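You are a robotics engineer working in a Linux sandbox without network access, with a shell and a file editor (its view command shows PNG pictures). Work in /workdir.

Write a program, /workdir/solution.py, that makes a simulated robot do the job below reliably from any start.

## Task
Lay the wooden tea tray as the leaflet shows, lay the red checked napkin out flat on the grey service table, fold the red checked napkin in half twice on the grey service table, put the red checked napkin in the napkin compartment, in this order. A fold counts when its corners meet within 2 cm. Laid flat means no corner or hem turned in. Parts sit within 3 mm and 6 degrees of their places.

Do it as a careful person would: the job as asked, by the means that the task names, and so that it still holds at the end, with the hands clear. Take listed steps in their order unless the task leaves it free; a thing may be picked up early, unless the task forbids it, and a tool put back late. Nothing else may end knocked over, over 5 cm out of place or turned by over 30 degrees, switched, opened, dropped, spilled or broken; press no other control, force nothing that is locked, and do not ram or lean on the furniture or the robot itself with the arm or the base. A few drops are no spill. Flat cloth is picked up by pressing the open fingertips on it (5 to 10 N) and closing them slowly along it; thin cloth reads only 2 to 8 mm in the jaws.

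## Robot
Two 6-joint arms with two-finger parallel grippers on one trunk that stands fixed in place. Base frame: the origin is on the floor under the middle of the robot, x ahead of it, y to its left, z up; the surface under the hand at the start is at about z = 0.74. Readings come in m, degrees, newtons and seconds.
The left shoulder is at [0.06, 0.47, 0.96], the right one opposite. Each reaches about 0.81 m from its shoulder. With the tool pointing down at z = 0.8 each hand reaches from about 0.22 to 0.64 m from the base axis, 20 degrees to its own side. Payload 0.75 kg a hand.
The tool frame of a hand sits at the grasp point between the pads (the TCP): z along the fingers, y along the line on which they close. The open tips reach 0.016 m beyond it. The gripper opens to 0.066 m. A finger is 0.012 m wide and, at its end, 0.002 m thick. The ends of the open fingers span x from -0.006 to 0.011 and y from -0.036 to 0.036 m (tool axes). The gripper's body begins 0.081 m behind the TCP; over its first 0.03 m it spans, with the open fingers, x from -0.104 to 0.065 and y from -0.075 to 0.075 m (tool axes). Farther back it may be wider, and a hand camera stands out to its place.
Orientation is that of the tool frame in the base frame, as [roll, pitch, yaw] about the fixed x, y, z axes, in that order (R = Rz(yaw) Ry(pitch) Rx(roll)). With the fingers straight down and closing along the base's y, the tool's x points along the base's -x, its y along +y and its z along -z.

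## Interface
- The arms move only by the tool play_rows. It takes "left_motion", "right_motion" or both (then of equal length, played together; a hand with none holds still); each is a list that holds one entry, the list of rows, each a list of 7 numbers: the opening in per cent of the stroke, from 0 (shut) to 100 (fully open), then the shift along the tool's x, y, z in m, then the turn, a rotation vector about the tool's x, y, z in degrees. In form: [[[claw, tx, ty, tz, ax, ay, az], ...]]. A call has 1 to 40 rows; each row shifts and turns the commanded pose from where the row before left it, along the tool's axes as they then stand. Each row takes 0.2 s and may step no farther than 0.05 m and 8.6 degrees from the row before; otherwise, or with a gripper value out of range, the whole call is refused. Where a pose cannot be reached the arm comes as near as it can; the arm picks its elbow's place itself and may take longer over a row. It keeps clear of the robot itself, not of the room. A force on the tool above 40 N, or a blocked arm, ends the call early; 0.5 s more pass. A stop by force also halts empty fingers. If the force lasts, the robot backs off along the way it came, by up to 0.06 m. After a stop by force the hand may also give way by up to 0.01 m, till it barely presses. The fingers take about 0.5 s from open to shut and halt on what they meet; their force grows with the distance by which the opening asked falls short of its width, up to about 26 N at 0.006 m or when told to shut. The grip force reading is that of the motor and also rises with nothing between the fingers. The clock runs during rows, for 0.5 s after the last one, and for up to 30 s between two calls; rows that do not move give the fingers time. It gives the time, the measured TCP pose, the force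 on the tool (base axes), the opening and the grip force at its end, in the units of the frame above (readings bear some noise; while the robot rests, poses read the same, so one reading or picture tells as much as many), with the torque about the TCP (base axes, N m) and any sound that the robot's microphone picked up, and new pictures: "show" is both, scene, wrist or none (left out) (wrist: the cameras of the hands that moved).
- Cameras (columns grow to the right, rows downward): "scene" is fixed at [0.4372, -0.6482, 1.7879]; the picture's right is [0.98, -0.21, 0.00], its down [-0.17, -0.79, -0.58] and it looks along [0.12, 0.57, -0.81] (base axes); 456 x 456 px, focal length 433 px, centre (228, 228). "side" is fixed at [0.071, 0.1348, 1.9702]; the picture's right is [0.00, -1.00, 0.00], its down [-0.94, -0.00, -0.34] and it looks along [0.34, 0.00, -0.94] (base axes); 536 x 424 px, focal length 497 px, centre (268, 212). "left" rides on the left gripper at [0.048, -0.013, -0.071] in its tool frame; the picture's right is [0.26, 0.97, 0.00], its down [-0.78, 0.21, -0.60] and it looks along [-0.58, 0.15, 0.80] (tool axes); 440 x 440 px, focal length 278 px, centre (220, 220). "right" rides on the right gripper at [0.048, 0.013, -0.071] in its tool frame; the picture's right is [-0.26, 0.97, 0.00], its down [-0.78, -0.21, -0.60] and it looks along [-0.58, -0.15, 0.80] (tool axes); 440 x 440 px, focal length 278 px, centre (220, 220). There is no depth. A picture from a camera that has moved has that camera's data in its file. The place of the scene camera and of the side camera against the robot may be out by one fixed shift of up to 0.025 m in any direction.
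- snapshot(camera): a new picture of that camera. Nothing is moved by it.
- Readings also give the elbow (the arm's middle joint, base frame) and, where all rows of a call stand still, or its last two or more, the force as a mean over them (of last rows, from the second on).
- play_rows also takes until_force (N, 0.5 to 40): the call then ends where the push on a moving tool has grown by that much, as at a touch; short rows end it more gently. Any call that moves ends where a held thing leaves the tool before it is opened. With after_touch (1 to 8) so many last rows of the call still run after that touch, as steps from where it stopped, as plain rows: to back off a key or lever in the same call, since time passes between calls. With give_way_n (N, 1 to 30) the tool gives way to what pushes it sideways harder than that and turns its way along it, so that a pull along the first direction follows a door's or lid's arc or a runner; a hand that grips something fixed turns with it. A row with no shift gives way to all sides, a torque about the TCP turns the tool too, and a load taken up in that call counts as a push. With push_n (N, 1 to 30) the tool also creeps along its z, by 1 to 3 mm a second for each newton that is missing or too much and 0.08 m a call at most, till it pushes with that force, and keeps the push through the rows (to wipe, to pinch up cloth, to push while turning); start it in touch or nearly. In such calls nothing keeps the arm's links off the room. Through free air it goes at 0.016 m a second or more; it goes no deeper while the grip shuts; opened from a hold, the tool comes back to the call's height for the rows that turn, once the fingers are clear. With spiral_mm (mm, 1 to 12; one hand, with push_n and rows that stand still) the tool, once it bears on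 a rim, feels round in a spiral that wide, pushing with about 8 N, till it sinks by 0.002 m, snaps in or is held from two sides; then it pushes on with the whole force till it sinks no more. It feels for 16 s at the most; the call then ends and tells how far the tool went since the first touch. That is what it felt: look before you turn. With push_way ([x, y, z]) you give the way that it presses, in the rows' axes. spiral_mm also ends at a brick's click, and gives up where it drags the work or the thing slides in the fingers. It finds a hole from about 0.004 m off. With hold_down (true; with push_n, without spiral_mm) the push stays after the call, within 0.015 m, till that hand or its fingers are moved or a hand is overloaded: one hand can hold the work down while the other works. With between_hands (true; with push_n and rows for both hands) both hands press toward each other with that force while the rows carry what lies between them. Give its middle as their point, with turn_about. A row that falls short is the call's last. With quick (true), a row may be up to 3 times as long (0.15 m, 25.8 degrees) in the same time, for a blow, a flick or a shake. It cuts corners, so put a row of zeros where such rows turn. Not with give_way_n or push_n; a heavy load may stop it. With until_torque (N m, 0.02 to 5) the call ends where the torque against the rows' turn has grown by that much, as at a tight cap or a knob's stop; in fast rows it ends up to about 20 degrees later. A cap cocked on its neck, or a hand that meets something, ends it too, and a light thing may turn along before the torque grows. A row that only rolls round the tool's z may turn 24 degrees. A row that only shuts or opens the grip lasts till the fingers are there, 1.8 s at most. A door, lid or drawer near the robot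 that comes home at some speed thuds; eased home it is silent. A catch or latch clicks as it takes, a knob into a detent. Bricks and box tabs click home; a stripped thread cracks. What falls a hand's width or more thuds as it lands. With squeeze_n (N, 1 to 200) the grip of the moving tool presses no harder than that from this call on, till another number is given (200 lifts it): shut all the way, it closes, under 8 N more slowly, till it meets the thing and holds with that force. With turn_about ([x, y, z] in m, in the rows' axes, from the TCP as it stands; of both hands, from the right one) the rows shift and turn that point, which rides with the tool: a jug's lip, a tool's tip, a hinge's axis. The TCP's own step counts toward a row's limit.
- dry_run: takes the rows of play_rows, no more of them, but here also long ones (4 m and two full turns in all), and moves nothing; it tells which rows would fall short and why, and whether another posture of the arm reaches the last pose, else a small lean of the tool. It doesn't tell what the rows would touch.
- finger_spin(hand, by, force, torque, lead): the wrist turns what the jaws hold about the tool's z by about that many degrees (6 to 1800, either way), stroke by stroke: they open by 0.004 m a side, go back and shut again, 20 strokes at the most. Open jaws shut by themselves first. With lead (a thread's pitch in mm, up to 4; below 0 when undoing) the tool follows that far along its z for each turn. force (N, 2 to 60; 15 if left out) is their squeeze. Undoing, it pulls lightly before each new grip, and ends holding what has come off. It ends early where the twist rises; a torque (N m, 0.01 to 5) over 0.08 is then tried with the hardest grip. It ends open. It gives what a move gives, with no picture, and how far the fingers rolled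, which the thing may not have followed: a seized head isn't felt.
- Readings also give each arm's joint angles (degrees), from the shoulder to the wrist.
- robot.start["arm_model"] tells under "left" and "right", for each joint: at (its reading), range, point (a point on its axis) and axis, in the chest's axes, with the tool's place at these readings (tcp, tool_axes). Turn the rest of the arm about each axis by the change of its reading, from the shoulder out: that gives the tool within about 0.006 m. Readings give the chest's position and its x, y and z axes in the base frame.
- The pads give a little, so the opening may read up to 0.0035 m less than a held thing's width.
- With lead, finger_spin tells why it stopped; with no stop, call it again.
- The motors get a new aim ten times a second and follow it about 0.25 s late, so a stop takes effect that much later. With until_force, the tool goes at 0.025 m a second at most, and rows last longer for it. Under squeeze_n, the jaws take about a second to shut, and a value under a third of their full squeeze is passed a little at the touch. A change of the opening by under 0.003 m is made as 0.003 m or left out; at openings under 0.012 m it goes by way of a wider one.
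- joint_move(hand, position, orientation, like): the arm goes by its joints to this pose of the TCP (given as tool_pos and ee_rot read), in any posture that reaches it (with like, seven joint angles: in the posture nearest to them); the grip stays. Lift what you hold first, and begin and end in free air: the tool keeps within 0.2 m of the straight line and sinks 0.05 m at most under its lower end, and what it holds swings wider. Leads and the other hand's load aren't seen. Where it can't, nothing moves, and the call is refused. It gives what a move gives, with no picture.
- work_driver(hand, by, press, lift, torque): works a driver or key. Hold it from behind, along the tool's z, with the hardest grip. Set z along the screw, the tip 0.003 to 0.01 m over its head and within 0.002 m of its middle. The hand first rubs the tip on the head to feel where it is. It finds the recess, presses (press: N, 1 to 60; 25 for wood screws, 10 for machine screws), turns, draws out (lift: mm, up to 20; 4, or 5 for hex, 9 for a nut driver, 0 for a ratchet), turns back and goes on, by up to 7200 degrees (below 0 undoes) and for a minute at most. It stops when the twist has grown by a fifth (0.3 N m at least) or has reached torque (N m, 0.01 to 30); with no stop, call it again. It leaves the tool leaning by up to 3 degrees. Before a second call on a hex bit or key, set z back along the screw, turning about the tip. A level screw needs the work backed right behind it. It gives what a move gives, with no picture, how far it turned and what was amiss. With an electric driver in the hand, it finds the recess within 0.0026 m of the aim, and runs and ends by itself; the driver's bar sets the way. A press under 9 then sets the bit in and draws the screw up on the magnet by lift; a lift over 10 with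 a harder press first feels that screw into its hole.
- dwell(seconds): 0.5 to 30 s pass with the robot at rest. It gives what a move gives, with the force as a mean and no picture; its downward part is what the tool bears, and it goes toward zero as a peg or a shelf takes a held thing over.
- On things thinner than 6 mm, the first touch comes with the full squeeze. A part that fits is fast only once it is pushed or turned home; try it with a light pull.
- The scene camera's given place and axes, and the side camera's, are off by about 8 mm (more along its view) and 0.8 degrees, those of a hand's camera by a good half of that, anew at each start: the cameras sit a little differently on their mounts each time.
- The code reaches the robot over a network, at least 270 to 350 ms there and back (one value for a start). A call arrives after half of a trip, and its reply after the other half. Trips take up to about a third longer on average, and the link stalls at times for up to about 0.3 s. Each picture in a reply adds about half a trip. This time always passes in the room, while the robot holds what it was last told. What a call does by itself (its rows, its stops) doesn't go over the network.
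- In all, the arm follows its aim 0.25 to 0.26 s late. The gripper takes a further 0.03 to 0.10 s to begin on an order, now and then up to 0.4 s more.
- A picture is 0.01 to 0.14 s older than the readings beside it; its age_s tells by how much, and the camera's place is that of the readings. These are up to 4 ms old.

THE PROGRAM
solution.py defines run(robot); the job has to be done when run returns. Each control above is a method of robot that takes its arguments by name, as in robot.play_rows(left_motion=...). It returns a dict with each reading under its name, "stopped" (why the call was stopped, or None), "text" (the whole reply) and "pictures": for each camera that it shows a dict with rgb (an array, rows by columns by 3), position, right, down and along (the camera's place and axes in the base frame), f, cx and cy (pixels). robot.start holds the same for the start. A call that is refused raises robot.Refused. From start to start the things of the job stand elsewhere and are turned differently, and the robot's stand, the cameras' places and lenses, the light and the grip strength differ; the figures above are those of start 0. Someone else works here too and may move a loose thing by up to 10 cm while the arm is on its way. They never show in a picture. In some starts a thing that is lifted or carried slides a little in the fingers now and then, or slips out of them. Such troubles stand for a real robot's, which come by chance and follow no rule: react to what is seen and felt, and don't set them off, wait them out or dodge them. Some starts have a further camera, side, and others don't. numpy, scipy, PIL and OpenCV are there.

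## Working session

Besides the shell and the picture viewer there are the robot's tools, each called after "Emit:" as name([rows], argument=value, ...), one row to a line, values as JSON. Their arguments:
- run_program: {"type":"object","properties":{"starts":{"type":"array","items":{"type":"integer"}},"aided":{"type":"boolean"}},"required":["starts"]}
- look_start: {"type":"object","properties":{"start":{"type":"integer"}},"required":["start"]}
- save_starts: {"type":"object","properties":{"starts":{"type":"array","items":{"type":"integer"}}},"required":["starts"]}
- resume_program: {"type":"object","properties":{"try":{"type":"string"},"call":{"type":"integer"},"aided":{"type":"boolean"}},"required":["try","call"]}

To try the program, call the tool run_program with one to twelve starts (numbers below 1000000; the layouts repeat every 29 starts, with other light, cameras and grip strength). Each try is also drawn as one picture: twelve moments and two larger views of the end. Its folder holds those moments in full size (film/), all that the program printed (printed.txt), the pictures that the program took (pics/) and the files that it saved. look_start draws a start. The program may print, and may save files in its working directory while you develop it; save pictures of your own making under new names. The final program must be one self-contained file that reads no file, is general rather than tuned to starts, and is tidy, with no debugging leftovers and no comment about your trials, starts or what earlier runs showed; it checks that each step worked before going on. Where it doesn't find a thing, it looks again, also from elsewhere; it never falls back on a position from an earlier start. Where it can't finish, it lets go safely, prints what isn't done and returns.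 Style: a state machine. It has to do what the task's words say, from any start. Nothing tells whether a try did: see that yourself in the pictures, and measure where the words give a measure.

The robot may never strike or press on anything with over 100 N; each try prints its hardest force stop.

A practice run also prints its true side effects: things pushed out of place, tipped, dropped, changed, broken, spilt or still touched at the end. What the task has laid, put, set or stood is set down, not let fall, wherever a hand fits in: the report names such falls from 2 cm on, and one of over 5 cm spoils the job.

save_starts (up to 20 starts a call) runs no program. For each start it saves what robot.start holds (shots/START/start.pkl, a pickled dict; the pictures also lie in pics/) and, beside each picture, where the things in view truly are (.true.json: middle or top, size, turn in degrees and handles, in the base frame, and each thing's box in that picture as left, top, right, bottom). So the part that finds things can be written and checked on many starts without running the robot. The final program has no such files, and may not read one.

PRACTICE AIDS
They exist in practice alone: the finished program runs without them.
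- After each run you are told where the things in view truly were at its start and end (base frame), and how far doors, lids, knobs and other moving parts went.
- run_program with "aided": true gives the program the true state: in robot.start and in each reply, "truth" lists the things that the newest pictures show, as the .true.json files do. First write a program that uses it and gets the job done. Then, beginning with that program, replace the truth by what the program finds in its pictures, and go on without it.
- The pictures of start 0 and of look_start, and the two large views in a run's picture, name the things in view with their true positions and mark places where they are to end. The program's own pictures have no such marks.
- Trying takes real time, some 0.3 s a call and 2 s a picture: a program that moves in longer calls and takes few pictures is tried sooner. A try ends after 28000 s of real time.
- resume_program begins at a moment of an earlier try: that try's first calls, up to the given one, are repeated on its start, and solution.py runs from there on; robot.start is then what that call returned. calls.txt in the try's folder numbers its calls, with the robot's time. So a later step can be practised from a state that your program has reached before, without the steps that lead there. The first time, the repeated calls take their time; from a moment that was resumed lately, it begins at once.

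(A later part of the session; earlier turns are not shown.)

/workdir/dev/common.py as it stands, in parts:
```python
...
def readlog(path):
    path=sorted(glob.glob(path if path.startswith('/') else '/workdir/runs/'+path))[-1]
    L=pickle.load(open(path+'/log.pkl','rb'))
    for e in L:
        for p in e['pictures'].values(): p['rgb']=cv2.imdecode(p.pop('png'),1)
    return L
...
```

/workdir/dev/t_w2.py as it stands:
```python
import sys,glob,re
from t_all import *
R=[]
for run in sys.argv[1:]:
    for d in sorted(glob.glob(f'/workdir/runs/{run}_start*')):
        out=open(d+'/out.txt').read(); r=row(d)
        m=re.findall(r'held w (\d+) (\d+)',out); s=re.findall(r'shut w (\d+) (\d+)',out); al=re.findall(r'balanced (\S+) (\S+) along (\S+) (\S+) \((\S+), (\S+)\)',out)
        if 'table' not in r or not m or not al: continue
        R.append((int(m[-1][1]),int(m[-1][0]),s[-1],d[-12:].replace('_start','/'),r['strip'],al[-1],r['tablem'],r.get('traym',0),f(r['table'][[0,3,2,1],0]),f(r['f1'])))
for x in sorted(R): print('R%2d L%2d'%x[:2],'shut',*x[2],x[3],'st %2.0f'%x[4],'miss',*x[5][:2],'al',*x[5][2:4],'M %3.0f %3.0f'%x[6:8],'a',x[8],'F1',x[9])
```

```bash
cd /workdir/dev; python3 t_w2.py 047; cd ../runs; for d in 047_start*; do echo "== ${d:9}"; sed -n '/balanced/,$p' $d/out.txt | grep -E "recess|pull|MAX|^[a-z_]+:|stripes|shut|held" | sed -E 's/.*open [0-9.]+ //; s/rise.*//; s/drift.*//; s/ +/ /g' | tr '\n' ';' | cut -c1-900; echo; done
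```

```text
R16 L16 shut 34 36 047/217 st  3 miss -1.0 6.3 al 0.3 1.6 M 220   0 a  84 -92 -68  77 F1 -10  14 -22  14
R20 L18 shut 65 20 047/206 st 14 miss -0.2 4.5 al -0.8 2.6 M  30  24 a -14  15   3  -5 F1  -8   6   0   5
R22 L14 shut 18 22 047/203 st 14 miss -1.0 1.2 al 0.5 2.0 M   9  10 a   3   0   1  -4 F1  -5   5   0   6
R24 L20 shut 24 27 047/221 st 10 miss 0.0 3.2 al -0.7 -0.4 M  47 119 a  29   4 -17 -15 F1  -7  11  -6   7
R24 L21 shut 21 28 047/230 st 12 miss -1.2 3.0 al 2.3 2.0 M  12  16 a   3  -2  -1  -1 F1  -9   4  -3   4
R25 L15 shut 62 31 047/207 st 20 miss -0.5 3.1 al 1.5 1.1 M  34  10 a  -4   6  14 -17 F1  -8   4  -3   4
R26 L18 shut 18 31 047/218 st 14 miss -1.7 -0.1 al 1.9 0.5 M  14   7 a  -3   1   3  -1 F1  -9   2   0   7
R35 L16 shut 30 39 047/224 st 13 miss -0.5 5.7 al -0.8 3.3 M  10   6 a   2   3   0  -5 F1  -6   5  -2   5
R38 L18 shut 35 46 047/204 st 14 miss -0.7 4.5 al 2.1 2.1 M  12  11 a  -2   5   1  -4 F1  -7   5  -1   5
R38 L22 shut 30 46 047/210 st 15 miss -0.5 0.9 al 0.2 2.2 M  11  12 a   2  -6   4   0 F1  -7   5   0   5
R40 L21 shut 26 45 047/212 st 13 miss -1.7 3.9 al 1.7 1.3 M  12   7 a  -1  -2   4  -0 F1  -8   1   0   5
R42 L18 shut 18 51 047/213 st 14 miss -1.0 3.9 al 3.0 3.1 M  10   9 a  -3   4   3  -4 F1 -10   3   0   4
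== 203
 shut w 18 22 ; stripes 18,-25; held w 14 22;-3,6 | 5,2 | -1,-2 MAX 9;-6,-4 | -6,4 | 2,-1 MAX 9; recess 8,7; pull 6,5 ;-6,-4 | -5,5 | 2,-1 MAX 9; recess 9,7; pull 6,5 ;-6,-4 | -4,4 | 2,-1 MAX 9; recess 8,6; pull 5,4 ;-6,-5 | -4,4 | 2,-1 MAX 9; recess 8,6;-2,1 | 1,15 | 2,2 MAX 18; recess 6,15; pull 5,13 ;-2,2 | 0,13 | 1,1 MAX 14; recess 4,13; pull 3,10 ;-2,2 | 1,11 | 0,0 MAX 11; recess 3,12; pull 2,9 ;-1,2 | 0,10 | 1,0 MAX 10; recess 3,10;

== 204
 shut w 35 46 ; stripes 18,-26; held w 18 38;6,9 | 5,1 | 4,-3 MAX 12;-11,4 | -5,1 | 2,2 MAX 13; recess 8,6; pull 5,4 ;-10,4 | -4,2 | 3,2 MAX 13; recess 7,4;-7,8 | 1,2 | 4,1 MAX 13; recess 12,2; pull 9,2 ;-6,7 | 0,2 | 2,0 MAX 11; recess 9,3; pull 6,2 ;-6,7 | 1,2 | 1,-1 MAX 11; recess 8,3; pull 5,2 ;-6,7 | 0,2 | 1,-1 MAX 11; recess 7,2;

== 206
 shut w 65 20 ; stripes 22,-25; held w 18 20;30,-5 | 8,2 | 14,-12 MAX 30;14,23 | 7,9 | 19,11 MAX 33;3,26 | 5,11 | 12,17 MAX 33; recess 22,-5; pull 15,-4 ;4,26 | 5,10 | 13,16 MAX 32; recess 22,-5; pull 15,-3 ;6,25 | 5,8 | 14,16 MAX 31; recess 22,-7; pull 14,-5 ;6,25 | 5,7 | 14,15 MAX 29; recess 21,-8;20,-10 | 4,-2 | 12,-16 MAX 24; recess 4,-1;

== 207
 shut w 15 22 ; stripes 9,-41;fold_again: a pinch hasn't taken the napkin as it should; shut w 62 31 ; stripes 19,-30; held w 15 25;10,-3 | 31,-14 | -8,2 MAX 34;1,10 | 9,27 | -2,-8 MAX 29; recess 26,2; pull 15,1 ;2,10 | 11,26 | -2,-8 MAX 28; recess 25,2; pull 15,1 ;2,9 | 11,25 | -2,-8 MAX 27; recess 25,0; pull 15,0 ;2,9 | 13,23 | -3,-8 MAX 26; recess 25,0;-2,0 | 22,-7 | -3,5 MAX 23; recess 23,-1; pull 15,-1 ;-2,0 | 16,-4 | -9,5 MAX 16; recess 19,1; pull 15,1 ;-3,0 | 7,-4 | -10,5 MAX 11; recess 9,1; pull 6,0 ;-2,-1 | 5,-3 | -9,5 MAX 10; recess 8,1;

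== 210
 shut w 30 46 ; stripes 17,-27; held w 22 38;-9,7 | 3,5 | -10,-3 MAX 11;-6,-10 | -7,2 | 4,-10 MAX 12; recess 5,8;-11,4 | 1,3 | -4,2 MAX 12; recess 8,5; pull 6,4 ;-11,5 | 0,3 | -5,2 MAX 12; recess 7,4; pull 4,3 ;-11,5 | 0,3 | -5,2 MAX 12; recess 7,4;

== 212
 shut w 26 45 ; stripes 18,-26; held w 21 40;-2,8 | 4,1 | -6,-3 MAX 12;-6,-2 | -2,8 | 4,-6 MAX 11; recess 8,3;-3,2 | 6,2 | -3,1 MAX 7; recess 7,2;

== 213
 shut w 18 51 ; stripes 18,-25; held w 18 42;7,4 | 7,2 | 2,-4 MAX 10;-4,1 | -5,3 | 3,1 MAX 7; recess 7,7; pull 5,5 ;-4,2 | -5,4 | 3,1 MAX 7; recess 7,6; pull 5,4 ;-4,2 | -3,4 | 2,1 MAX 6; recess 7,6; pull 5,4 ;-4,2 | -4,4 | 3,1 MAX 7; recess 7,6;-9,0 | 3,-1 | 4,2 MAX 16; recess 15,3; pull 12,2 ;-8,0 | -1,0 | 1,2 MAX 9; recess 9,2; pull 6,1 ;-8,-1 | 0,0 | -1,2 MAX 8; recess 8,2; pull 5,1 ;-8,-1 | -2,0 | 0,2 MAX 9; recess 7,2;

== 217
 shut w 34 36 ; stripes 17,-25; held w 16 16;-186,-36 | -208,54 | 28,-88 MAX 220;check_second_fold: the napkin doesn't lie folded twice;-186,-36 | -208,54 | 28,-88 MAX 220;check_second_fold: the napkin doesn't lie folded twice;-186,-36 | -208,54 | 28,-88 MAX 220;check_second_fold: the napkin doesn't lie folded twice;

== 218
 shut w 18 31 ; stripes 17,-27; held w 18 26;3,7 | 4,2 | -2,-6 MAX 14;-10,0 | -6,-2 | 4,-7 MAX 16;-9,-1 | -6,0 | 5,-7 MAX 15; recess 3,7;1,5 | 0,2 | -4,1 MAX 7; recess 4,2;

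== 221
 shut w 24 27 ; stripes 19,-26; held w 20 24;20,16 | 3,-1 | -21,-6 MAX 47;-2,81 | 3,-4 | -6,-37 MAX 122; recess 7,8; pull 5,6 ;-17,76 | 4,-5 | -13,-34 MAX 115; recess 6,8; pull 4,6 ;-24,72 | 4,-6 | -12,-34 MAX 113; recess 7,7; pull 5,5 ;-22,73 | 3,-7 | -11,-33 MAX 114; recess 6,7;3,16 | 5,27 | -102,-39 MAX 119;check_napkin: the napkin doesn't lie folded in its compartment;3,16 | 5,27 | -102,-39 MAX 119; recess 8,6; pull 6,4 ;4,15 | 4,28 | -103,-38 MAX 119; recess 7,3;

== 224
 shut w 30 39 ; stripes 17,-26; held w 16 35;1,6 | 5,2 | 3,-2 MAX 10;-8,-3 | -2,3 | 2,1 MAX 11; recess 10,1; pull 7,1 ;-7,-2 | -1,3 | 3,2 MAX 12; recess 10,1; pull 7,1 ;-8,-3 | -1,3 | 2,2 MAX 12; recess 9,1; pull 7,0 ;-8,-3 | -1,2 | 2,2 MAX 12; recess 10,0;-5,1 | 2,1 | 4,-2 MAX 12; recess 12,2; pull 9,1 ;-5,2 | 1,1 | 1,-3 MAX 8; recess 8,2; pull 5,1 ;-4,1 | 0,1 | 0,-3 MAX 6; recess 6,1;

== 230
 shut w 21 28 ; stripes 20,-26; held w 21 24;-5,4 | 0,0 | -1,-7 MAX 12;-4,-5 | -1,1 | 6,-1 MAX 11; recess 6,2;-8,2 | 1,9 | 10,1 MAX 21; recess 18,10; pull 13,7 ;-8,2 | -10,5 | 10,1 MAX 18; recess 8,5; pull 6,4 ;-7,2 | -10,7 | 9,1 MAX 16; recess 7,6; pull 5,4 ;-7,2 | -12,6 | 9,1 MAX 16; recess 5,6;
```

```bash
cd /workdir/runs; for s in 207 213 206; do echo == $s; sed -n '/held w/,$p' 047_start$s/out.txt | grep -E "pull|MAX" | sed -E 's/.*\| T c/T c/; s/rise.*//' | cut -c1-100; done; cd ../dev; python3 - <<'EOF'
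from common import *
L=readlog('047_start207')
for e in L:
    if e['tag'] in('even_on_table','even_in_tray') and e['call']=='play_rows':
        h='left' if 'left_motion' in e['kw'] else 'right'
        if e[h+'_tool_pos'][2]<.79: print(e['n'],e['tag'],h,np.round(np.array(e[h+'_tool_pos'])*1000,1),e[h+'_wrist_force'],e['kw'].get('push_n'),len(e['kw'][h+'_motion'][0]))
EOF
```

```text
== 207
T c 382,80 top 29 open 0.27 10,-3 | 31,-14 | -8,2 MAX 34
T c 318,21 top 31 open 0.26 1,10 | 9,27 | -2,-8 MAX 29
   pull 15,1 
T c 327,22 top 31 open 0.27 2,10 | 11,26 | -2,-8 MAX 28
   pull 15,1 
T c 336,23 top 31 open 0.26 2,9 | 11,25 | -2,-8 MAX 27
   pull 15,0 
T c 345,23 top 31 open 0.27 2,9 | 13,23 | -3,-8 MAX 26
T c 324,-304 top 37 open 0.25 -2,0 | 22,-7 | -3,5 MAX 23
   pull 15,-1 
T c 327,-304 top 38 open 0.26 -2,0 | 16,-4 | -9,5 MAX 16
   pull 15,1 
T c 330,-301 top 37 open 0.26 -3,0 | 7,-4 | -10,5 MAX 11
   pull 6,0 
T c 330,-301 top 37 open 0.26 -2,-1 | 5,-3 | -9,5 MAX 10
== 213
T c 388,73 top 32 open 0.26 7,4 | 7,2 | 2,-4 MAX 10
T c 326,27 top 35 open 0.26 -4,1 | -5,3 | 3,1 MAX 7
   pull 5,5 
T c 327,30 top 35 open 0.27 -4,2 | -5,4 | 3,1 MAX 7
   pull 5,4 
T c 328,33 top 35 open 0.27 -4,2 | -3,4 | 2,1 MAX 6
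   pull 5,4 
T c 328,36 top 35 open 0.26 -4,2 | -4,4 | 3,1 MAX 7
T c 314,-308 top 27 open 0.27 -9,0 | 3,-1 | 4,2 MAX 16
   pull 12,2 
T c 319,-304 top 28 open 0.26 -8,0 | -1,0 | 1,2 MAX 9
   pull 6,1 
T c 321,-303 top 30 open 0.26 -8,-1 | 0,0 | -1,2 MAX 8
   pull 5,1 
T c 323,-301 top 30 open 0.27 -8,-1 | -2,0 | 0,2 MAX 9
== 206
T c 391,73 top 38 open 0.25 30,-5 | 8,2 | 14,-12 MAX 30
T c 410,25 top 46 open 0.24 14,23 | 7,9 | 19,11 MAX 33
T c 420,15 top 35 open 0.25 3,26 | 5,11 | 12,17 MAX 33
   pull 15,-4 
T c 427,12 top 36 open 0.25 4,26 | 5,10 | 13,16 MAX 32
   pull 15,-3 
T c 435,9 top 36 open 0.24 6,25 | 5,8 | 14,16 MAX 31
   pull 14,-5 
T c 441,7 top 36 open 0.25 6,25 | 5,7 | 14,15 MAX 29
T c 420,-312 top 37 open 0.26 20,-10 | 4,-2 | 12,-16 MAX 24
122 even_on_table left [350.2  59.8 771.7] [-0.1, 0.9, 0.2] None 2
123 even_on_table left [348.6  60.3 771.4] [1.5, -1.5, -1.3] None 2
124 even_on_table left [347.6  59.  757.8] [-1.3, 3.0, 6.6] None 6
125 even_on_table left [347.6  59.  757.8] [0.1, 2.0, 4.1] 2 3
126 even_on_table left [359.6  56.9 757.8] [-2.7, 3.2, 4.4] 2 5
133 even_on_table left [360.6  57.4 773.1] [0.6, -0.9, 0.9] None 2
134 even_on_table left [360.9  57.7 757.6] [-0.9, 0.2, 4.1] None 6
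135 even_on_table left [360.9  57.7 757.5] [-1.6, 1.6, 5.0] 2 3
136 even_on_table left [372.4  56.7 757.5] [-3.7, 2.9, 5.2] 2 5
143 even_on_table left [372.8  59.5 771.4] [-0.2, 0.2, 1.5] None 3
144 even_on_table left [372.6  59.3 772.5] [2.5, -4.1, -2.0] None 2
145 even_on_table left [371.9  58.7 757.9] [-1.2, 2.2, 3.0] None 6
146 even_on_table left [372.   58.6 757.8] [-1.3, 1.7, 3.6] 2 3
147 even_on_table left [382.8  56.8 757.7] [-3.3, 2.3, 4.8] 2 5
173 even_in_tray right [ 360.1 -251.3  778.8] [0.7, 0.6, 2.0] None 2
174 even_in_tray right [ 358.3 -251.   764.4] [-2.5, -2.0, 15.8] None 6
175 even_in_tray right [ 355.5 -253.2  764.7] [1.5, 1.4, 3.8] 2 3
176 even_in_tray right [ 369.3 -252.2  764.8] [-4.4, -2.5, 6.5] 2 5
181 even_in_tray right [ 369.6 -254.6  778.2] [0.5, 0.8, 0.6] None 2
182 even_in_tray right [ 370.3 -254.2  764.7] [-2.7, -2.8, 9.8] None 6
183 even_in_tray right [ 370.  -254.4  765. ] [0.3, -1.0, 3.7] 2 3
184 even_in_tray right [ 381.1 -251.   765.1] [-4.6, -2.1, 5.6] 2 5
189 even_in_tray right [ 380.5 -251.5  779.3] [0.7, -0.2, 2.5] None 2
190 even_in_tray right [ 378.9 -252.4  764.6] [-1.7, -0.3, 12.1] None 6
191 even_in_tray right [ 377.3 -253.6  764.4] [1.9, 2.6, 3.4] 2 3
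192 even_in_tray right [ 380.4 -252.6  764.8] [-4.7, -2.5, 6.7] 2 3
```

```bash
cd /workdir/dev; ls; wc -l src/*; cat src/l_folder.py
```

```text
__pycache__
ba.pkl
ba2.py
ba_data.py
build.py
calls.py
common.py
dv.py
e1.py
e2.py
e3.py
ed.py
err2.py
err_model.py
f1.py
f2search.py
fingers_ba.py
fric.py
g.npy
harness.py
hover.py
jit.pkl
jit.py
kin0.py
lib.py
mk.py
mock.py
mock2.py
mock3.py
n1.py
o.sh
old
oldlib.py
p.sh
p1.py
p2.py
p3.py
p4.py
partdata.py
phases.py
probe_base.py
q.sh
r.sh
resid.py
score.py
show.py
shw.py
slack.py
slides.py
src
t44.py
t46.py
t_abs.py
t_all.py
t_bias.py
t_cloth.py
t_end.py
t_f1.py
t_f1r.py
t_f1v.py
t_f2.py
t_far.py
t_flat.py
t_flat2.py
t_gain.py
t_hang.py
t_held.py
t_heldpot.py
t_hem.py
t_inf.py
t_lev.py
t_lid.py
t_ln.py
t_mesh.py
t_near.py
t_np.py
t_p2.py
t_part2.py
t_pl.py
t_pot.py
t_rec.py
t_rec2.py
t_reg.py
t_reg2.py
t_shut.py
t_shut2.py
t_shut3.py
t_shut4.py
t_spot.py
t_st.py
t_stage.py
t_stripe.py
t_sur.py
t_tk.py
t_top_data.py
t_top_show.py
t_u2.py
t_under.py
t_v.py
t_w.py
t_w2.py
t_wr.py
t_yaw.py
tab.py
tang.py
top.pkl
trace.py
tray_ba.py
x42.py
x43.py
x44.py
x45.py
x46.py
x47.py
xf.py
xg.py
xn.py
xo.py
xp.py
xq.py
xr.py
xs.py
xt.py
xu.py
xv.py
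xw.py
xx.py
zoom.py
   100 src/a_base.py
   145 src/b_edges.py
    46 src/c_fingers.py
   201 src/d_arms.py
   113 src/e_tray.py
   153 src/f_napkin.py
    16 src/g_folding.py
   137 src/h_parts.py
   134 src/i_handling.py
   263 src/j_tea.py
   172 src/k_cloth.py
   311 src/l_folder.py
   259 src/y_job.py
  2050 total


# ---------------------------------------------------------------- the napkin

AHEAD, LEFTWARD = np.eye(3)[:2]
CORNER_SIGNS = np.array([[1, 1, 0], [-1, 1, 0], [-1, -1, 0], [1, -1, 0]])
FIRST_LAY = ((0.26, 0.165), (0.21, 0.145), (0.16, 0.128), (0.1, 0.09), (0.04, 0.037), (0.0, 0.012))
SECOND_LAY = ((0.232, 0.156), (0.19, 0.146), (0.15, 0.132), (0.11, 0.105), (0.07, 0.07), (0.035, 0.038), (0.0, 0.012))
SECOND_LAY_TILT = {"left": 0.015, "right": -0.01}    # so that the loose corners land before the crease does
SECOND_LAY_ROLL = {"left": -5, "right": -25}
SECOND_LAY_DRIFT = 0.02    # draws the upper layers towards the open side, where the lowest one tends to stick out
SHOVEL_TILT = 30
WHEEL_BACK = 20     # turning too far and back again undoes the lag of the lowest layer


class Folder:
    """Lays the napkin out, folds it and stows it.

    Each fold is made by pinching the napkin at both ends of its middle line, lifting it till both halves hang
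    side by side, and drawing it down onto the table. The middle line runs along one edge of a pale stripe.
    """

    def __init__(self, rig, room):
        self.rig, self.room = rig, room
        self.near = self.spot

    @property
    def spot(self):
        """Where the napkin is laid out: beside the tray, and short of any tea things that still stand beyond."""
        wall = self.room.tray.p[1] + TRAY_HALF[1]
        halfway = [(wall + pose.p[1] - 0.035) / 2 for pose in self.room.parts.values() if pose.p[1] > wall + 0.3]
        return np.array([self.room.tray.p[0] - 0.02, max(min([max(wall + 0.19, 0.05)] + halfway), wall + 0.175), TABLE_Z])

    def through(self, *stations, **options):
        """Takes the hands through stations, each a pose by hand."""
        stopped = self.rig.follow({hand: [station[hand] for station in stations] for hand in stations[0]}, **options)
        print('  ! gap',round(1000*min(map(gap_between,stations)))) if len(stations[0])>1 and min(map(gap_between,stations))<.011 else 0  # DEV
        if stopped:
            raise Trouble(f"the hands were stopped: {stopped}")

    def survey(self):
        """Looks at the napkin with both hands' cameras, from more places till all of its rim has been seen."""
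        views, cloth = [], None
        for aside in ((0, 0), (0.07, 0), (-0.07, 0.02), (0.05, -0.06), (0, 0.15)):
            over = np.clip(self.near + [*aside, 0], [0.33, -0.05, 0], [0.5, 0.25, 1])
            if min(self.rig[hand].pose.p[2] for hand in HANDS) < TRAVEL_HEIGHT - 0.01:
                self.through({hand: self.rig[hand].pose.raised(max(TRAVEL_HEIGHT - self.rig[hand].pose.p[2], 0))
                              for hand in HANDS})
            self.through(Span(over, 90, 0.36, (0, 0)).poses(0.25), opening=FULL_OPENING, step=0.04, rest=1, show=True)
            views += self.rig.views.values()
            with suppress(Trouble):
                cloth = Cloth(views, self.near)
                self.near = cloth.centre
                if cloth.hidden.mean() < 0.01:
                    break
        if cloth is None:
            raise Trouble("the napkin is not in sight")
        DEV.seen(self,cloth,len(views))  # DEV
        return cloth

    def inspect(self, hand, point, z=TABLE_Z):
        """Looks at the folded napkin with one hand's camera, the other hand out of the way."""
        self.rig.park(OTHER[hand])
        views, cloth = [], None
        for roll in (0, 60, -60):
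            self.rig.travel(hand, best_viewpoint(self.rig[hand], self.room, at_height(point, z), 0.25, roll),
                            opening=FULL_OPENING, rest=1, show=True)
            views.append(self.rig.views[hand])
            with suppress(Trouble):
                cloth = Cloth(views, point, 0.2, z + 0.004)
                point = cloth.centre
                if cloth.hidden.mean() < 0.01:
                    break
        if cloth is None:
            raise Trouble("the napkin is not in sight")
        self.near = cloth.centre
        DEV.seen(self,cloth,len(views))  # DEV
        return cloth

    def lies_flat(self, cloth):
        """Whether the napkin lies open and smooth on its spot."""
        pose = cloth.pose
        return (cloth.area > 0.96 * NAPKIN_SIDE ** 2 and cloth.sides.min() > NAPKIN_SIDE - 0.009
                and norm(pose.p - self.spot) < 0.02 and abs(bearing(pose.R[:, 0])) < 5)

    def towing(self, hand, cloth):
        """The way along which a finger of this hand takes a corner on its side to where it belongs.

        Cloth follows a pull and buckles under a push, so it is the corner that has to go more outwards.
        """
        start, goal, options = cloth.pose, Pose(self.spot), []
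        for index in (0, 1) if hand == "left" else (3, 2):
            signs = CORNER_SIGNS[index]
            corner = signs * NAPKIN_SIDE / 2
            slack = start.inverse()(at_height(cloth.corners[index], TABLE_Z)) - corner
            pull = (goal(corner) - start(corner + slack)) @ start.R @ signs
            options += [(pull - 0.5 * sum(inset), corner - signs * [*inset, 0], slack, signs)
                        for inset in product(np.arange(0.03, 0.17, 0.02), (0.026, 0.05, 0.075))]
        for (_, place, slack, signs), lean in product(sorted(options, key=lambda option: -option[0]), (0, 10, -10, 20, -20, 30)):
            points = [Pose(start.p + share * (goal.p - start.p), spin(bearing(start.R[:, 0]) * (1 - share)))
                      (place + (1 - share) * slack + 0.001 * share * signs) for share in (0, 0.33, 0.67, 1)]
            path = [standing_on(point, hand_axes(hand, point, lean)) for point in points]
            if at_ease(hand, path[0].raised(0.04), *path) and not any(self.room.rise(*hand_balls(pose, 0.016)) for pose in path):
                print('   drag',hand,mm(place[:2]),lean,'by',mm((points[-1]-points[0])[:2]))  # DEV
                return path
        raise Trouble(f"the {hand} hand can't get at the napkin")

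    def square_up(self, cloth):
        """Draws the open napkin to its spot, and smooth, under a fingertip of each hand."""
        paths = {hand: self.towing(hand, cloth) for hand in HANDS}
        self.through(*[{hand: paths[hand][0].raised(height) for hand in HANDS} for height in (0.14, 0.05)],
                     opening=0.016, step=0.04)
        pressed = press_down(self.rig, {hand: paths[hand][0] for hand in HANDS}, 3)
        sunk = {hand: self.rig[hand].pose.p[2] - paths[hand][0].p[2] - 0.004 for hand in HANDS}
        self.through(*[{hand: paths[hand][k].raised(sunk[hand]) for hand in HANDS} for k in (1, 2, 3)],
                     step=0.008, rest=1, **pressed)
        self.through(*[{hand: paths[hand][-1].raised(height) for hand in HANDS} for height in (0.02, 0.14)], step=0.02)
        self.near = self.spot

    def look_at_ends(self, span, opening, bands, side, hemless=None):
        """Hovers over both ends of a span. Gives for each the point where the middle line meets the edge,
        and the breadth of the lower layer that lies bare there; the line runs on one `side` of its stripe."""
        rig = self.rig
        self.through(span.poses(0.12), span.poses(0.055), opening=opening, rest=1, show=True)
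        found, views = {}, dict(rig.views)
        for hand in HANDS:
            end, outward, pictures = span.end(hand), span.outward(hand), [views[hand]]
            for aside in (0.025, -0.025, None):
                try:
                    reach, strip = Cloth(pictures, end, 0.1, hem=0.02 * (hand != hemless)).edge(end, outward, 0.018)
                    break
                except Trouble:
                    if aside is None:
                        raise
                    rig.go(hand, span.pose(hand, 0.08).shifted(aside * outward), rest=1, show=True)
                    pictures.append(rig.views[hand])
            if abs(reach - 0.01) > 0.035:
                raise Trouble("the napkin is not where it was")
            edge = end + reach * outward
            offset = max((stripe_beside(view, edge, -outward, bands[hand](strip)) for view in pictures),
                         key=lambda stripe: stripe[1])[0]
            found[hand] = edge + offset * np.cross(UP, -outward) + STRIPE_WIDTH / 2 * side, strip
            print('   end',hand,'reach %.1f strip %.1f offset %.1f'%(reach*1000,strip*1000,offset*1000),len(pictures))  # DEV
        return found

    def pinch(self, span, pressed, even=lambda: True):
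        """Shuts the pressed hands and, if the pinches are sound, lifts them a little; gives the span that they hold."""
        rig = self.rig
        before={h:toe_of(rig[h]) for h in HANDS}  # DEV
        gather(rig, HANDS, pressed)
        print('   shut w',*[round(rig[h].opening*1e4) for h in HANDS],'drift',*['%.1f'%(1000*(toe_of(rig[h])-before[h])@heading(span.bearing+90)) for h in HANDS])  # DEV
        if min(rig[hand].opening for hand in HANDS) < 0.0011 or not even():
            spread(rig, HANDS, pressed)
            raise Trouble("a pinch hasn't taken the napkin as it should")
        span = span.through(*(toe_of(rig[hand]) for hand in HANDS))
        self.through(span.poses(0.03), opening=0.0, step=0.01, rest=1)
        self.check_hold(HANDS)
        return span

    def check_hold(self, hands):
        if min(self.rig[hand].opening for hand in hands) < THINNEST_HOLD:
            raise Trouble("the napkin has slipped out of the fingers")

    def release(self, poses, way):
        self.rig.grip(poses, 0.022, 1)
        self.through(*[{hand: pose.shifted(ahead * way + up * UP) for hand, pose in poses.items()}
                       for ahead, up in ((0.012, 0.006), (0.03, 0.025), (0.02, 0.13))], step=0.015)

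    def fold_once(self, cloth):
        """Lays the near half on the far half, with the crease on the far side."""
        rig, pose, opening = self.rig, cloth.pose, 0.045
        span, near = Span(pose.p, bearing(pose.R[:, 1]), NAPKIN_SIDE - 0.03, (0, 8)), -pose.R[:, 0]
        self.through(span.poses(0.2), opening=opening, step=0.045)
        ends = self.look_at_ends(span, opening, {"left": lambda _: (0.01, 0.018), "right": lambda _: (0.004, 0.016)},
                                 near, hemless="right")
        span = span.through(*(ends[hand][0] - 0.012 * span.outward(hand) for hand in HANDS))
        pressed = land(rig, {hand: span.upright(hand) for hand in HANDS}, 6, near,
                       lambda hand: (toe_of(rig[hand]) - span.end(hand)) @ near, {"left": 0.0025, "right": 0.0025})
        span = self.pinch(span, pressed)
        end = replace(span, centre=np.array([max(self.spot[0] - 0.008, 0.44), 0.06, 0]), bearing=90, leans=(2, 20))
        stations = [replace(end, centre=end.centre - back * AHEAD).poses(height) for back, height in FIRST_LAY]
        self.through(replace(span, leans=(4, 18)).poses(0.17), step=0.025)
        self.through({hand: pose.raised(0.012) for hand, pose in stations[0].items()}, stations[0], step=0.025, rest=1)
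        self.through(*stations[1:], step=0.02, rest=1)
        self.release(stations[-1], AHEAD)
        self.near = at_height(end.centre - 0.075 * AHEAD, TABLE_Z)

    def pinch_across(self, cloth, choosy):
        """Pinches the once folded napkin at the middle of its crease and of its open side."""
        rig, pose, opening = self.rig, cloth.pose, 0.05
        far, left = pose.R[:, 0], pose.R[:, 1]
        span = Span(pose.p - 0.003 * far, bearing(far), 0.15, (0, 20), (True, False)).leaning()
        self.through({"left": span.pose("left", 0.16).shifted(np.array([0.02, 0.08, 0])),
                      "right": span.pose("right", 0.16).shifted(-0.06 * LEFTWARD)}, opening=opening, step=0.04)
        ends = self.look_at_ends(span, opening, {"left": lambda _: (0.012, 0.026),
                                                 "right": lambda strip: (strip + 0.011, strip + 0.02)}, left)
        (crease, _), (edge, strip) = ends.values()
        span = span.through(crease - 0.017 * far, edge + (np.clip(strip, 0.01, 0.018) - 0.0015) * far - 0.001 * left).leaning()
        rig.grip(["left"], 0.044, 1)

        def miss(hand):
            if hand == "right":
                return (toe_of(rig[hand]) - span.end(hand)) @ left
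            offset = stripe_beside(rig.look(hand), toe_of(rig[hand]), -far, (0.022, 0.034))[0]
            return offset - STRIPE_WIDTH / 2 + 0.0015

        def even():
            """The left hand has drawn in as much cloth from either side."""
            view, point = rig.look("left"), toe_of(rig["left"])
            stripes = [aside - stripe_beside(view, point + aside * left, -far, (0.012, 0.024), 0.016)[0] for aside in (0.024, -0.03)]
            print('   stripes',mm(stripes))  # DEV
            return not choosy or np.allclose(stripes, (0.0183, -0.0258), atol=0.005)

        pressed = land(rig, {hand: span.upright(hand) for hand in HANDS}, 9, left, miss, {"left": 0.0012, "right": 0.005})
        print('   balanced %.1f %.1f'%(1000*miss('left'),1000*miss('right')),'along',*['%.1f'%(1000*(toe_of(rig[h])-span.end(h))@far) for h in HANDS],span.leans)  # DEV
        return self.pinch(span, pressed, even)

    def fold_again(self, cloth, choosy):
        """Folds the halves together and lays them down with the spine towards the robot, the crease to the left."""
        span = self.pinch_across(cloth, choosy)
        end = replace(span, centre=np.array([np.clip(self.spot[0] - 0.048, 0.32, 0.335), 0.07, 0]), bearing=90,
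                      length=span.length + 0.002)
        swing = level(end.centre + 0.225 * AHEAD + SECOND_LAY_DRIFT * LEFTWARD - span.centre)
        self.through(*[replace(span, centre=span.centre + share * swing, length=span.length + 0.002 * share,
                               bearing=span.bearing + share * (90 - span.bearing)).poses(0.18)
                       for share in (0, 0.25, 0.5, 0.75)], step=0.025)
        stations = [{hand: replace(end, centre=end.centre + back * AHEAD + SECOND_LAY_DRIFT * min(back / 0.07, 1) * LEFTWARD)
                     .pose(hand, height + SECOND_LAY_TILT[hand] * min(back / 0.11, 1), SECOND_LAY_ROLL[hand] * min(0.5 + k / 8, 1))
                     for hand in HANDS} for k, (back, height) in enumerate(SECOND_LAY)]
        self.through({hand: pose.raised(0.016) for hand, pose in stations[0].items()}, stations[0], step=0.025, rest=2)
        self.through(*stations[1:], step=0.045, rest=1)
        print('   held w',*[round(self.rig[h].opening*1e4) for h in HANDS])  # DEV
        self.release(stations[-1], -AHEAD)
        self.through({hand: stations[-1][hand].shifted(np.array([0.03, side * 0.12, 0.2]))
                      for hand, side in zip(HANDS, (1, -1))}, step=0.045)
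        self.near = at_height(end.centre + 0.075 * AHEAD, TABLE_Z)

    def wheel(self, cloth, turning):
        """Turns the folded napkin on the table under two pressed fingers, and brings it in line with its compartment."""
        rig, start = self.rig, cloth.centre + 0.003 * UP
        end = at_height(self.room.tray(COMPARTMENT + [0, 0.33, 0]), start[2])
        angles = np.r_[np.linspace(0, turning + WHEEL_BACK, 7), turning + WHEEL_BACK / 2, turning]
        for forward in (-90, 180, 0, 90):
            path = [reaching("left", start + min(k / 6, 1) * (end - start), facing(forward + angle, 0))
                    for k, angle in enumerate(angles)]
            if np.ptp([joints_of("left", pose)[5] for pose in path]) < 150 and at_ease("left", *path):
                break
        rig.park("right")
        rig.travel("left", path[0].raised(0.04), opening=0.062, rest=1)
        pressed = press_down(rig, {"left": path[0]}, 7)
        balance(rig, ["left"], pressed)
        sunk = rig["left"].pose.p[2] - path[0].p[2] - 0.004
        self.through(*[{"left": pose.raised(sunk)} for pose in path[1:]], step=0.012, rest=1, **pressed)
        rig.go("left", path[-1].raised(0.02), path[-1].raised(0.15), step=0.02)
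        self.near = end

    def draw_top_layer(self, hand, cloth, recess):
        """Slides the top layer's corner out to the others under lightly pressed fingertips."""
        rig, pull = self.rig, unit(recess) * min(norm(recess) - 0.003, 0.015)
        start = reaching(hand, cloth.corners[0] - recess - 0.036 * heading(cloth.yaw + 45), facing(cloth.yaw, 0))
        print('   pull',mm(pull[:2]),'rise %.0f'%(1000*self.room.rise(*hand_balls(start.shifted(pull),.02),.004)),np.round(start.R[:,2],2))  # DEV
        rig.park(OTHER[hand])
        rig.travel(hand, start.raised(0.04), opening=0.02, rest=1)
        pressed = press_down(rig, {hand: start}, 2)
        end = rig[hand].pose.shifted(pull)
        self.through({hand: end.raised(-0.003)}, step=0.004, rest=1, **pressed)
        rig.go(hand, end.raised(0.02), end.raised(0.12), step=0.015)

    def take_spine(self, cloth):
        """The left hand holds the napkin down while a finger of the right one pushes its spine up into the jaws."""
        rig, arm, opening = self.rig, self.rig["right"], 0.034
        inward = heading(cloth.yaw + 90)
        reaches = [cloth.edge(cloth.centre + along * heading(cloth.yaw), -inward, 0.012)[0] for along in (-0.045, 0, 0.045)]
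        spine, forward = cloth.centre - reaches[1] * inward, cloth.yaw + np.degrees((reaches[0] - reaches[2]) / 0.09)
        inward, axes = heading(forward + 90), turn(SHOVEL_TILT * heading(forward)) @ facing(forward, 0)
        finger = TIP - [0, opening / 2, 0]
        start = Pose(spine - 0.012 * inward - axes @ finger, axes)
        hold = max((standing_on(spine + 0.125 * inward + 0.004 * UP, facing(*option))
                    for option in product((90, -90), sorted(range(-24, 25, 4), key=abs))),
                   key=lambda pose: (at_ease("left", pose),
                                     min(gap_between({"left": pose, "right": start.shifted(0.03 * inward)}), 0.02)))
        print('   shovel',at_ease('right',start),'gap',round(1000*gap_between({'left':hold,'right':start.shifted(.03*inward)})),'fw %.0f'%forward,np.round(hold.R[:,2],2),np.round(hold.R[:,0],2))  # DEV
        rig.travel("right", start.raised(0.06).shifted(-0.02 * inward), opening=opening)
        rig.travel("left", hold.raised(0.04), opening=0.05, rest=1)
        rig.grip(["left"], 0.05, 1, hold_down=True, **press_down(rig, {"left": hold}, 5))
        rig.settle({"right": start.raised(0.012)}, within=0.002, tries=2)
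        rig.go("right", start.raised(-0.003), step=0.005, rest=1)
        pressed = {"push_n": 2, "push_way": (-axes[2]).tolist()}
        rig.grip(["right"], opening, 2, **pressed)
        stroke = arm.pose.R.T @ inward * ((spine - arm.pose(finger)) @ inward + 0.017)
        rig.play({"right": 6 * [[still(opening)[0], *stroke / 6, 0, 0, 0]] + [still(opening)]}, **pressed)
        print('   in',np.round(1000*(arm.pose(finger)-spine),1))  # DEV
        gather(rig, ["right"], pressed, -axes[:, 1])
        rig.go("left", hold.raised(0.02), hold.raised(0.15).shifted(0.05 * inward), step=0.02)
        point = at_height(arm.pose(TIP) - 0.008 * inward, TABLE_Z + 0.02)
        self.through({"right": reaching("right", point, facing(forward, 0))}, opening=0.0, step=0.008, rest=1)
        print('   spine w',round(arm.opening*1e4))  # DEV
        self.check_hold(["right"])

    def draw_in(self):
        """Draws the napkin by its spine over the tray's rim and lays it in the compartment."""
        tray = self.room.tray
        axes, inward = facing(bearing(tray.R[:, 0]), 0), tray.R[:, 1]
        stations = [{"right": reaching("right", tray(COMPARTMENT + [0.008, across, height - TRAY_FLOOR]), axes)}
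                    for across, height in ((0.18, 0.06), (0.08, 0.06), (0.01, 0.036), (-0.058, 0.018))]
        if DEV.trace: [(DEV.say(self,f'stow{k}'),self.through(st,step=.025)) for k,st in enumerate(stations)]; DEV.say(self,'stow4'); stations=stations[-1:]  # DEV
        self.through(*stations, step=0.025, rest=1)
        self.check_hold(["right"])
        self.rig.grip(["right"], 0.022, 2)
        self.through(*[{"right": stations[-1]["right"].shifted(up * UP - 0.018 * inward)} for up in (0.022, 0.12)], step=0.012)
        self.near = tray(COMPARTMENT)
```

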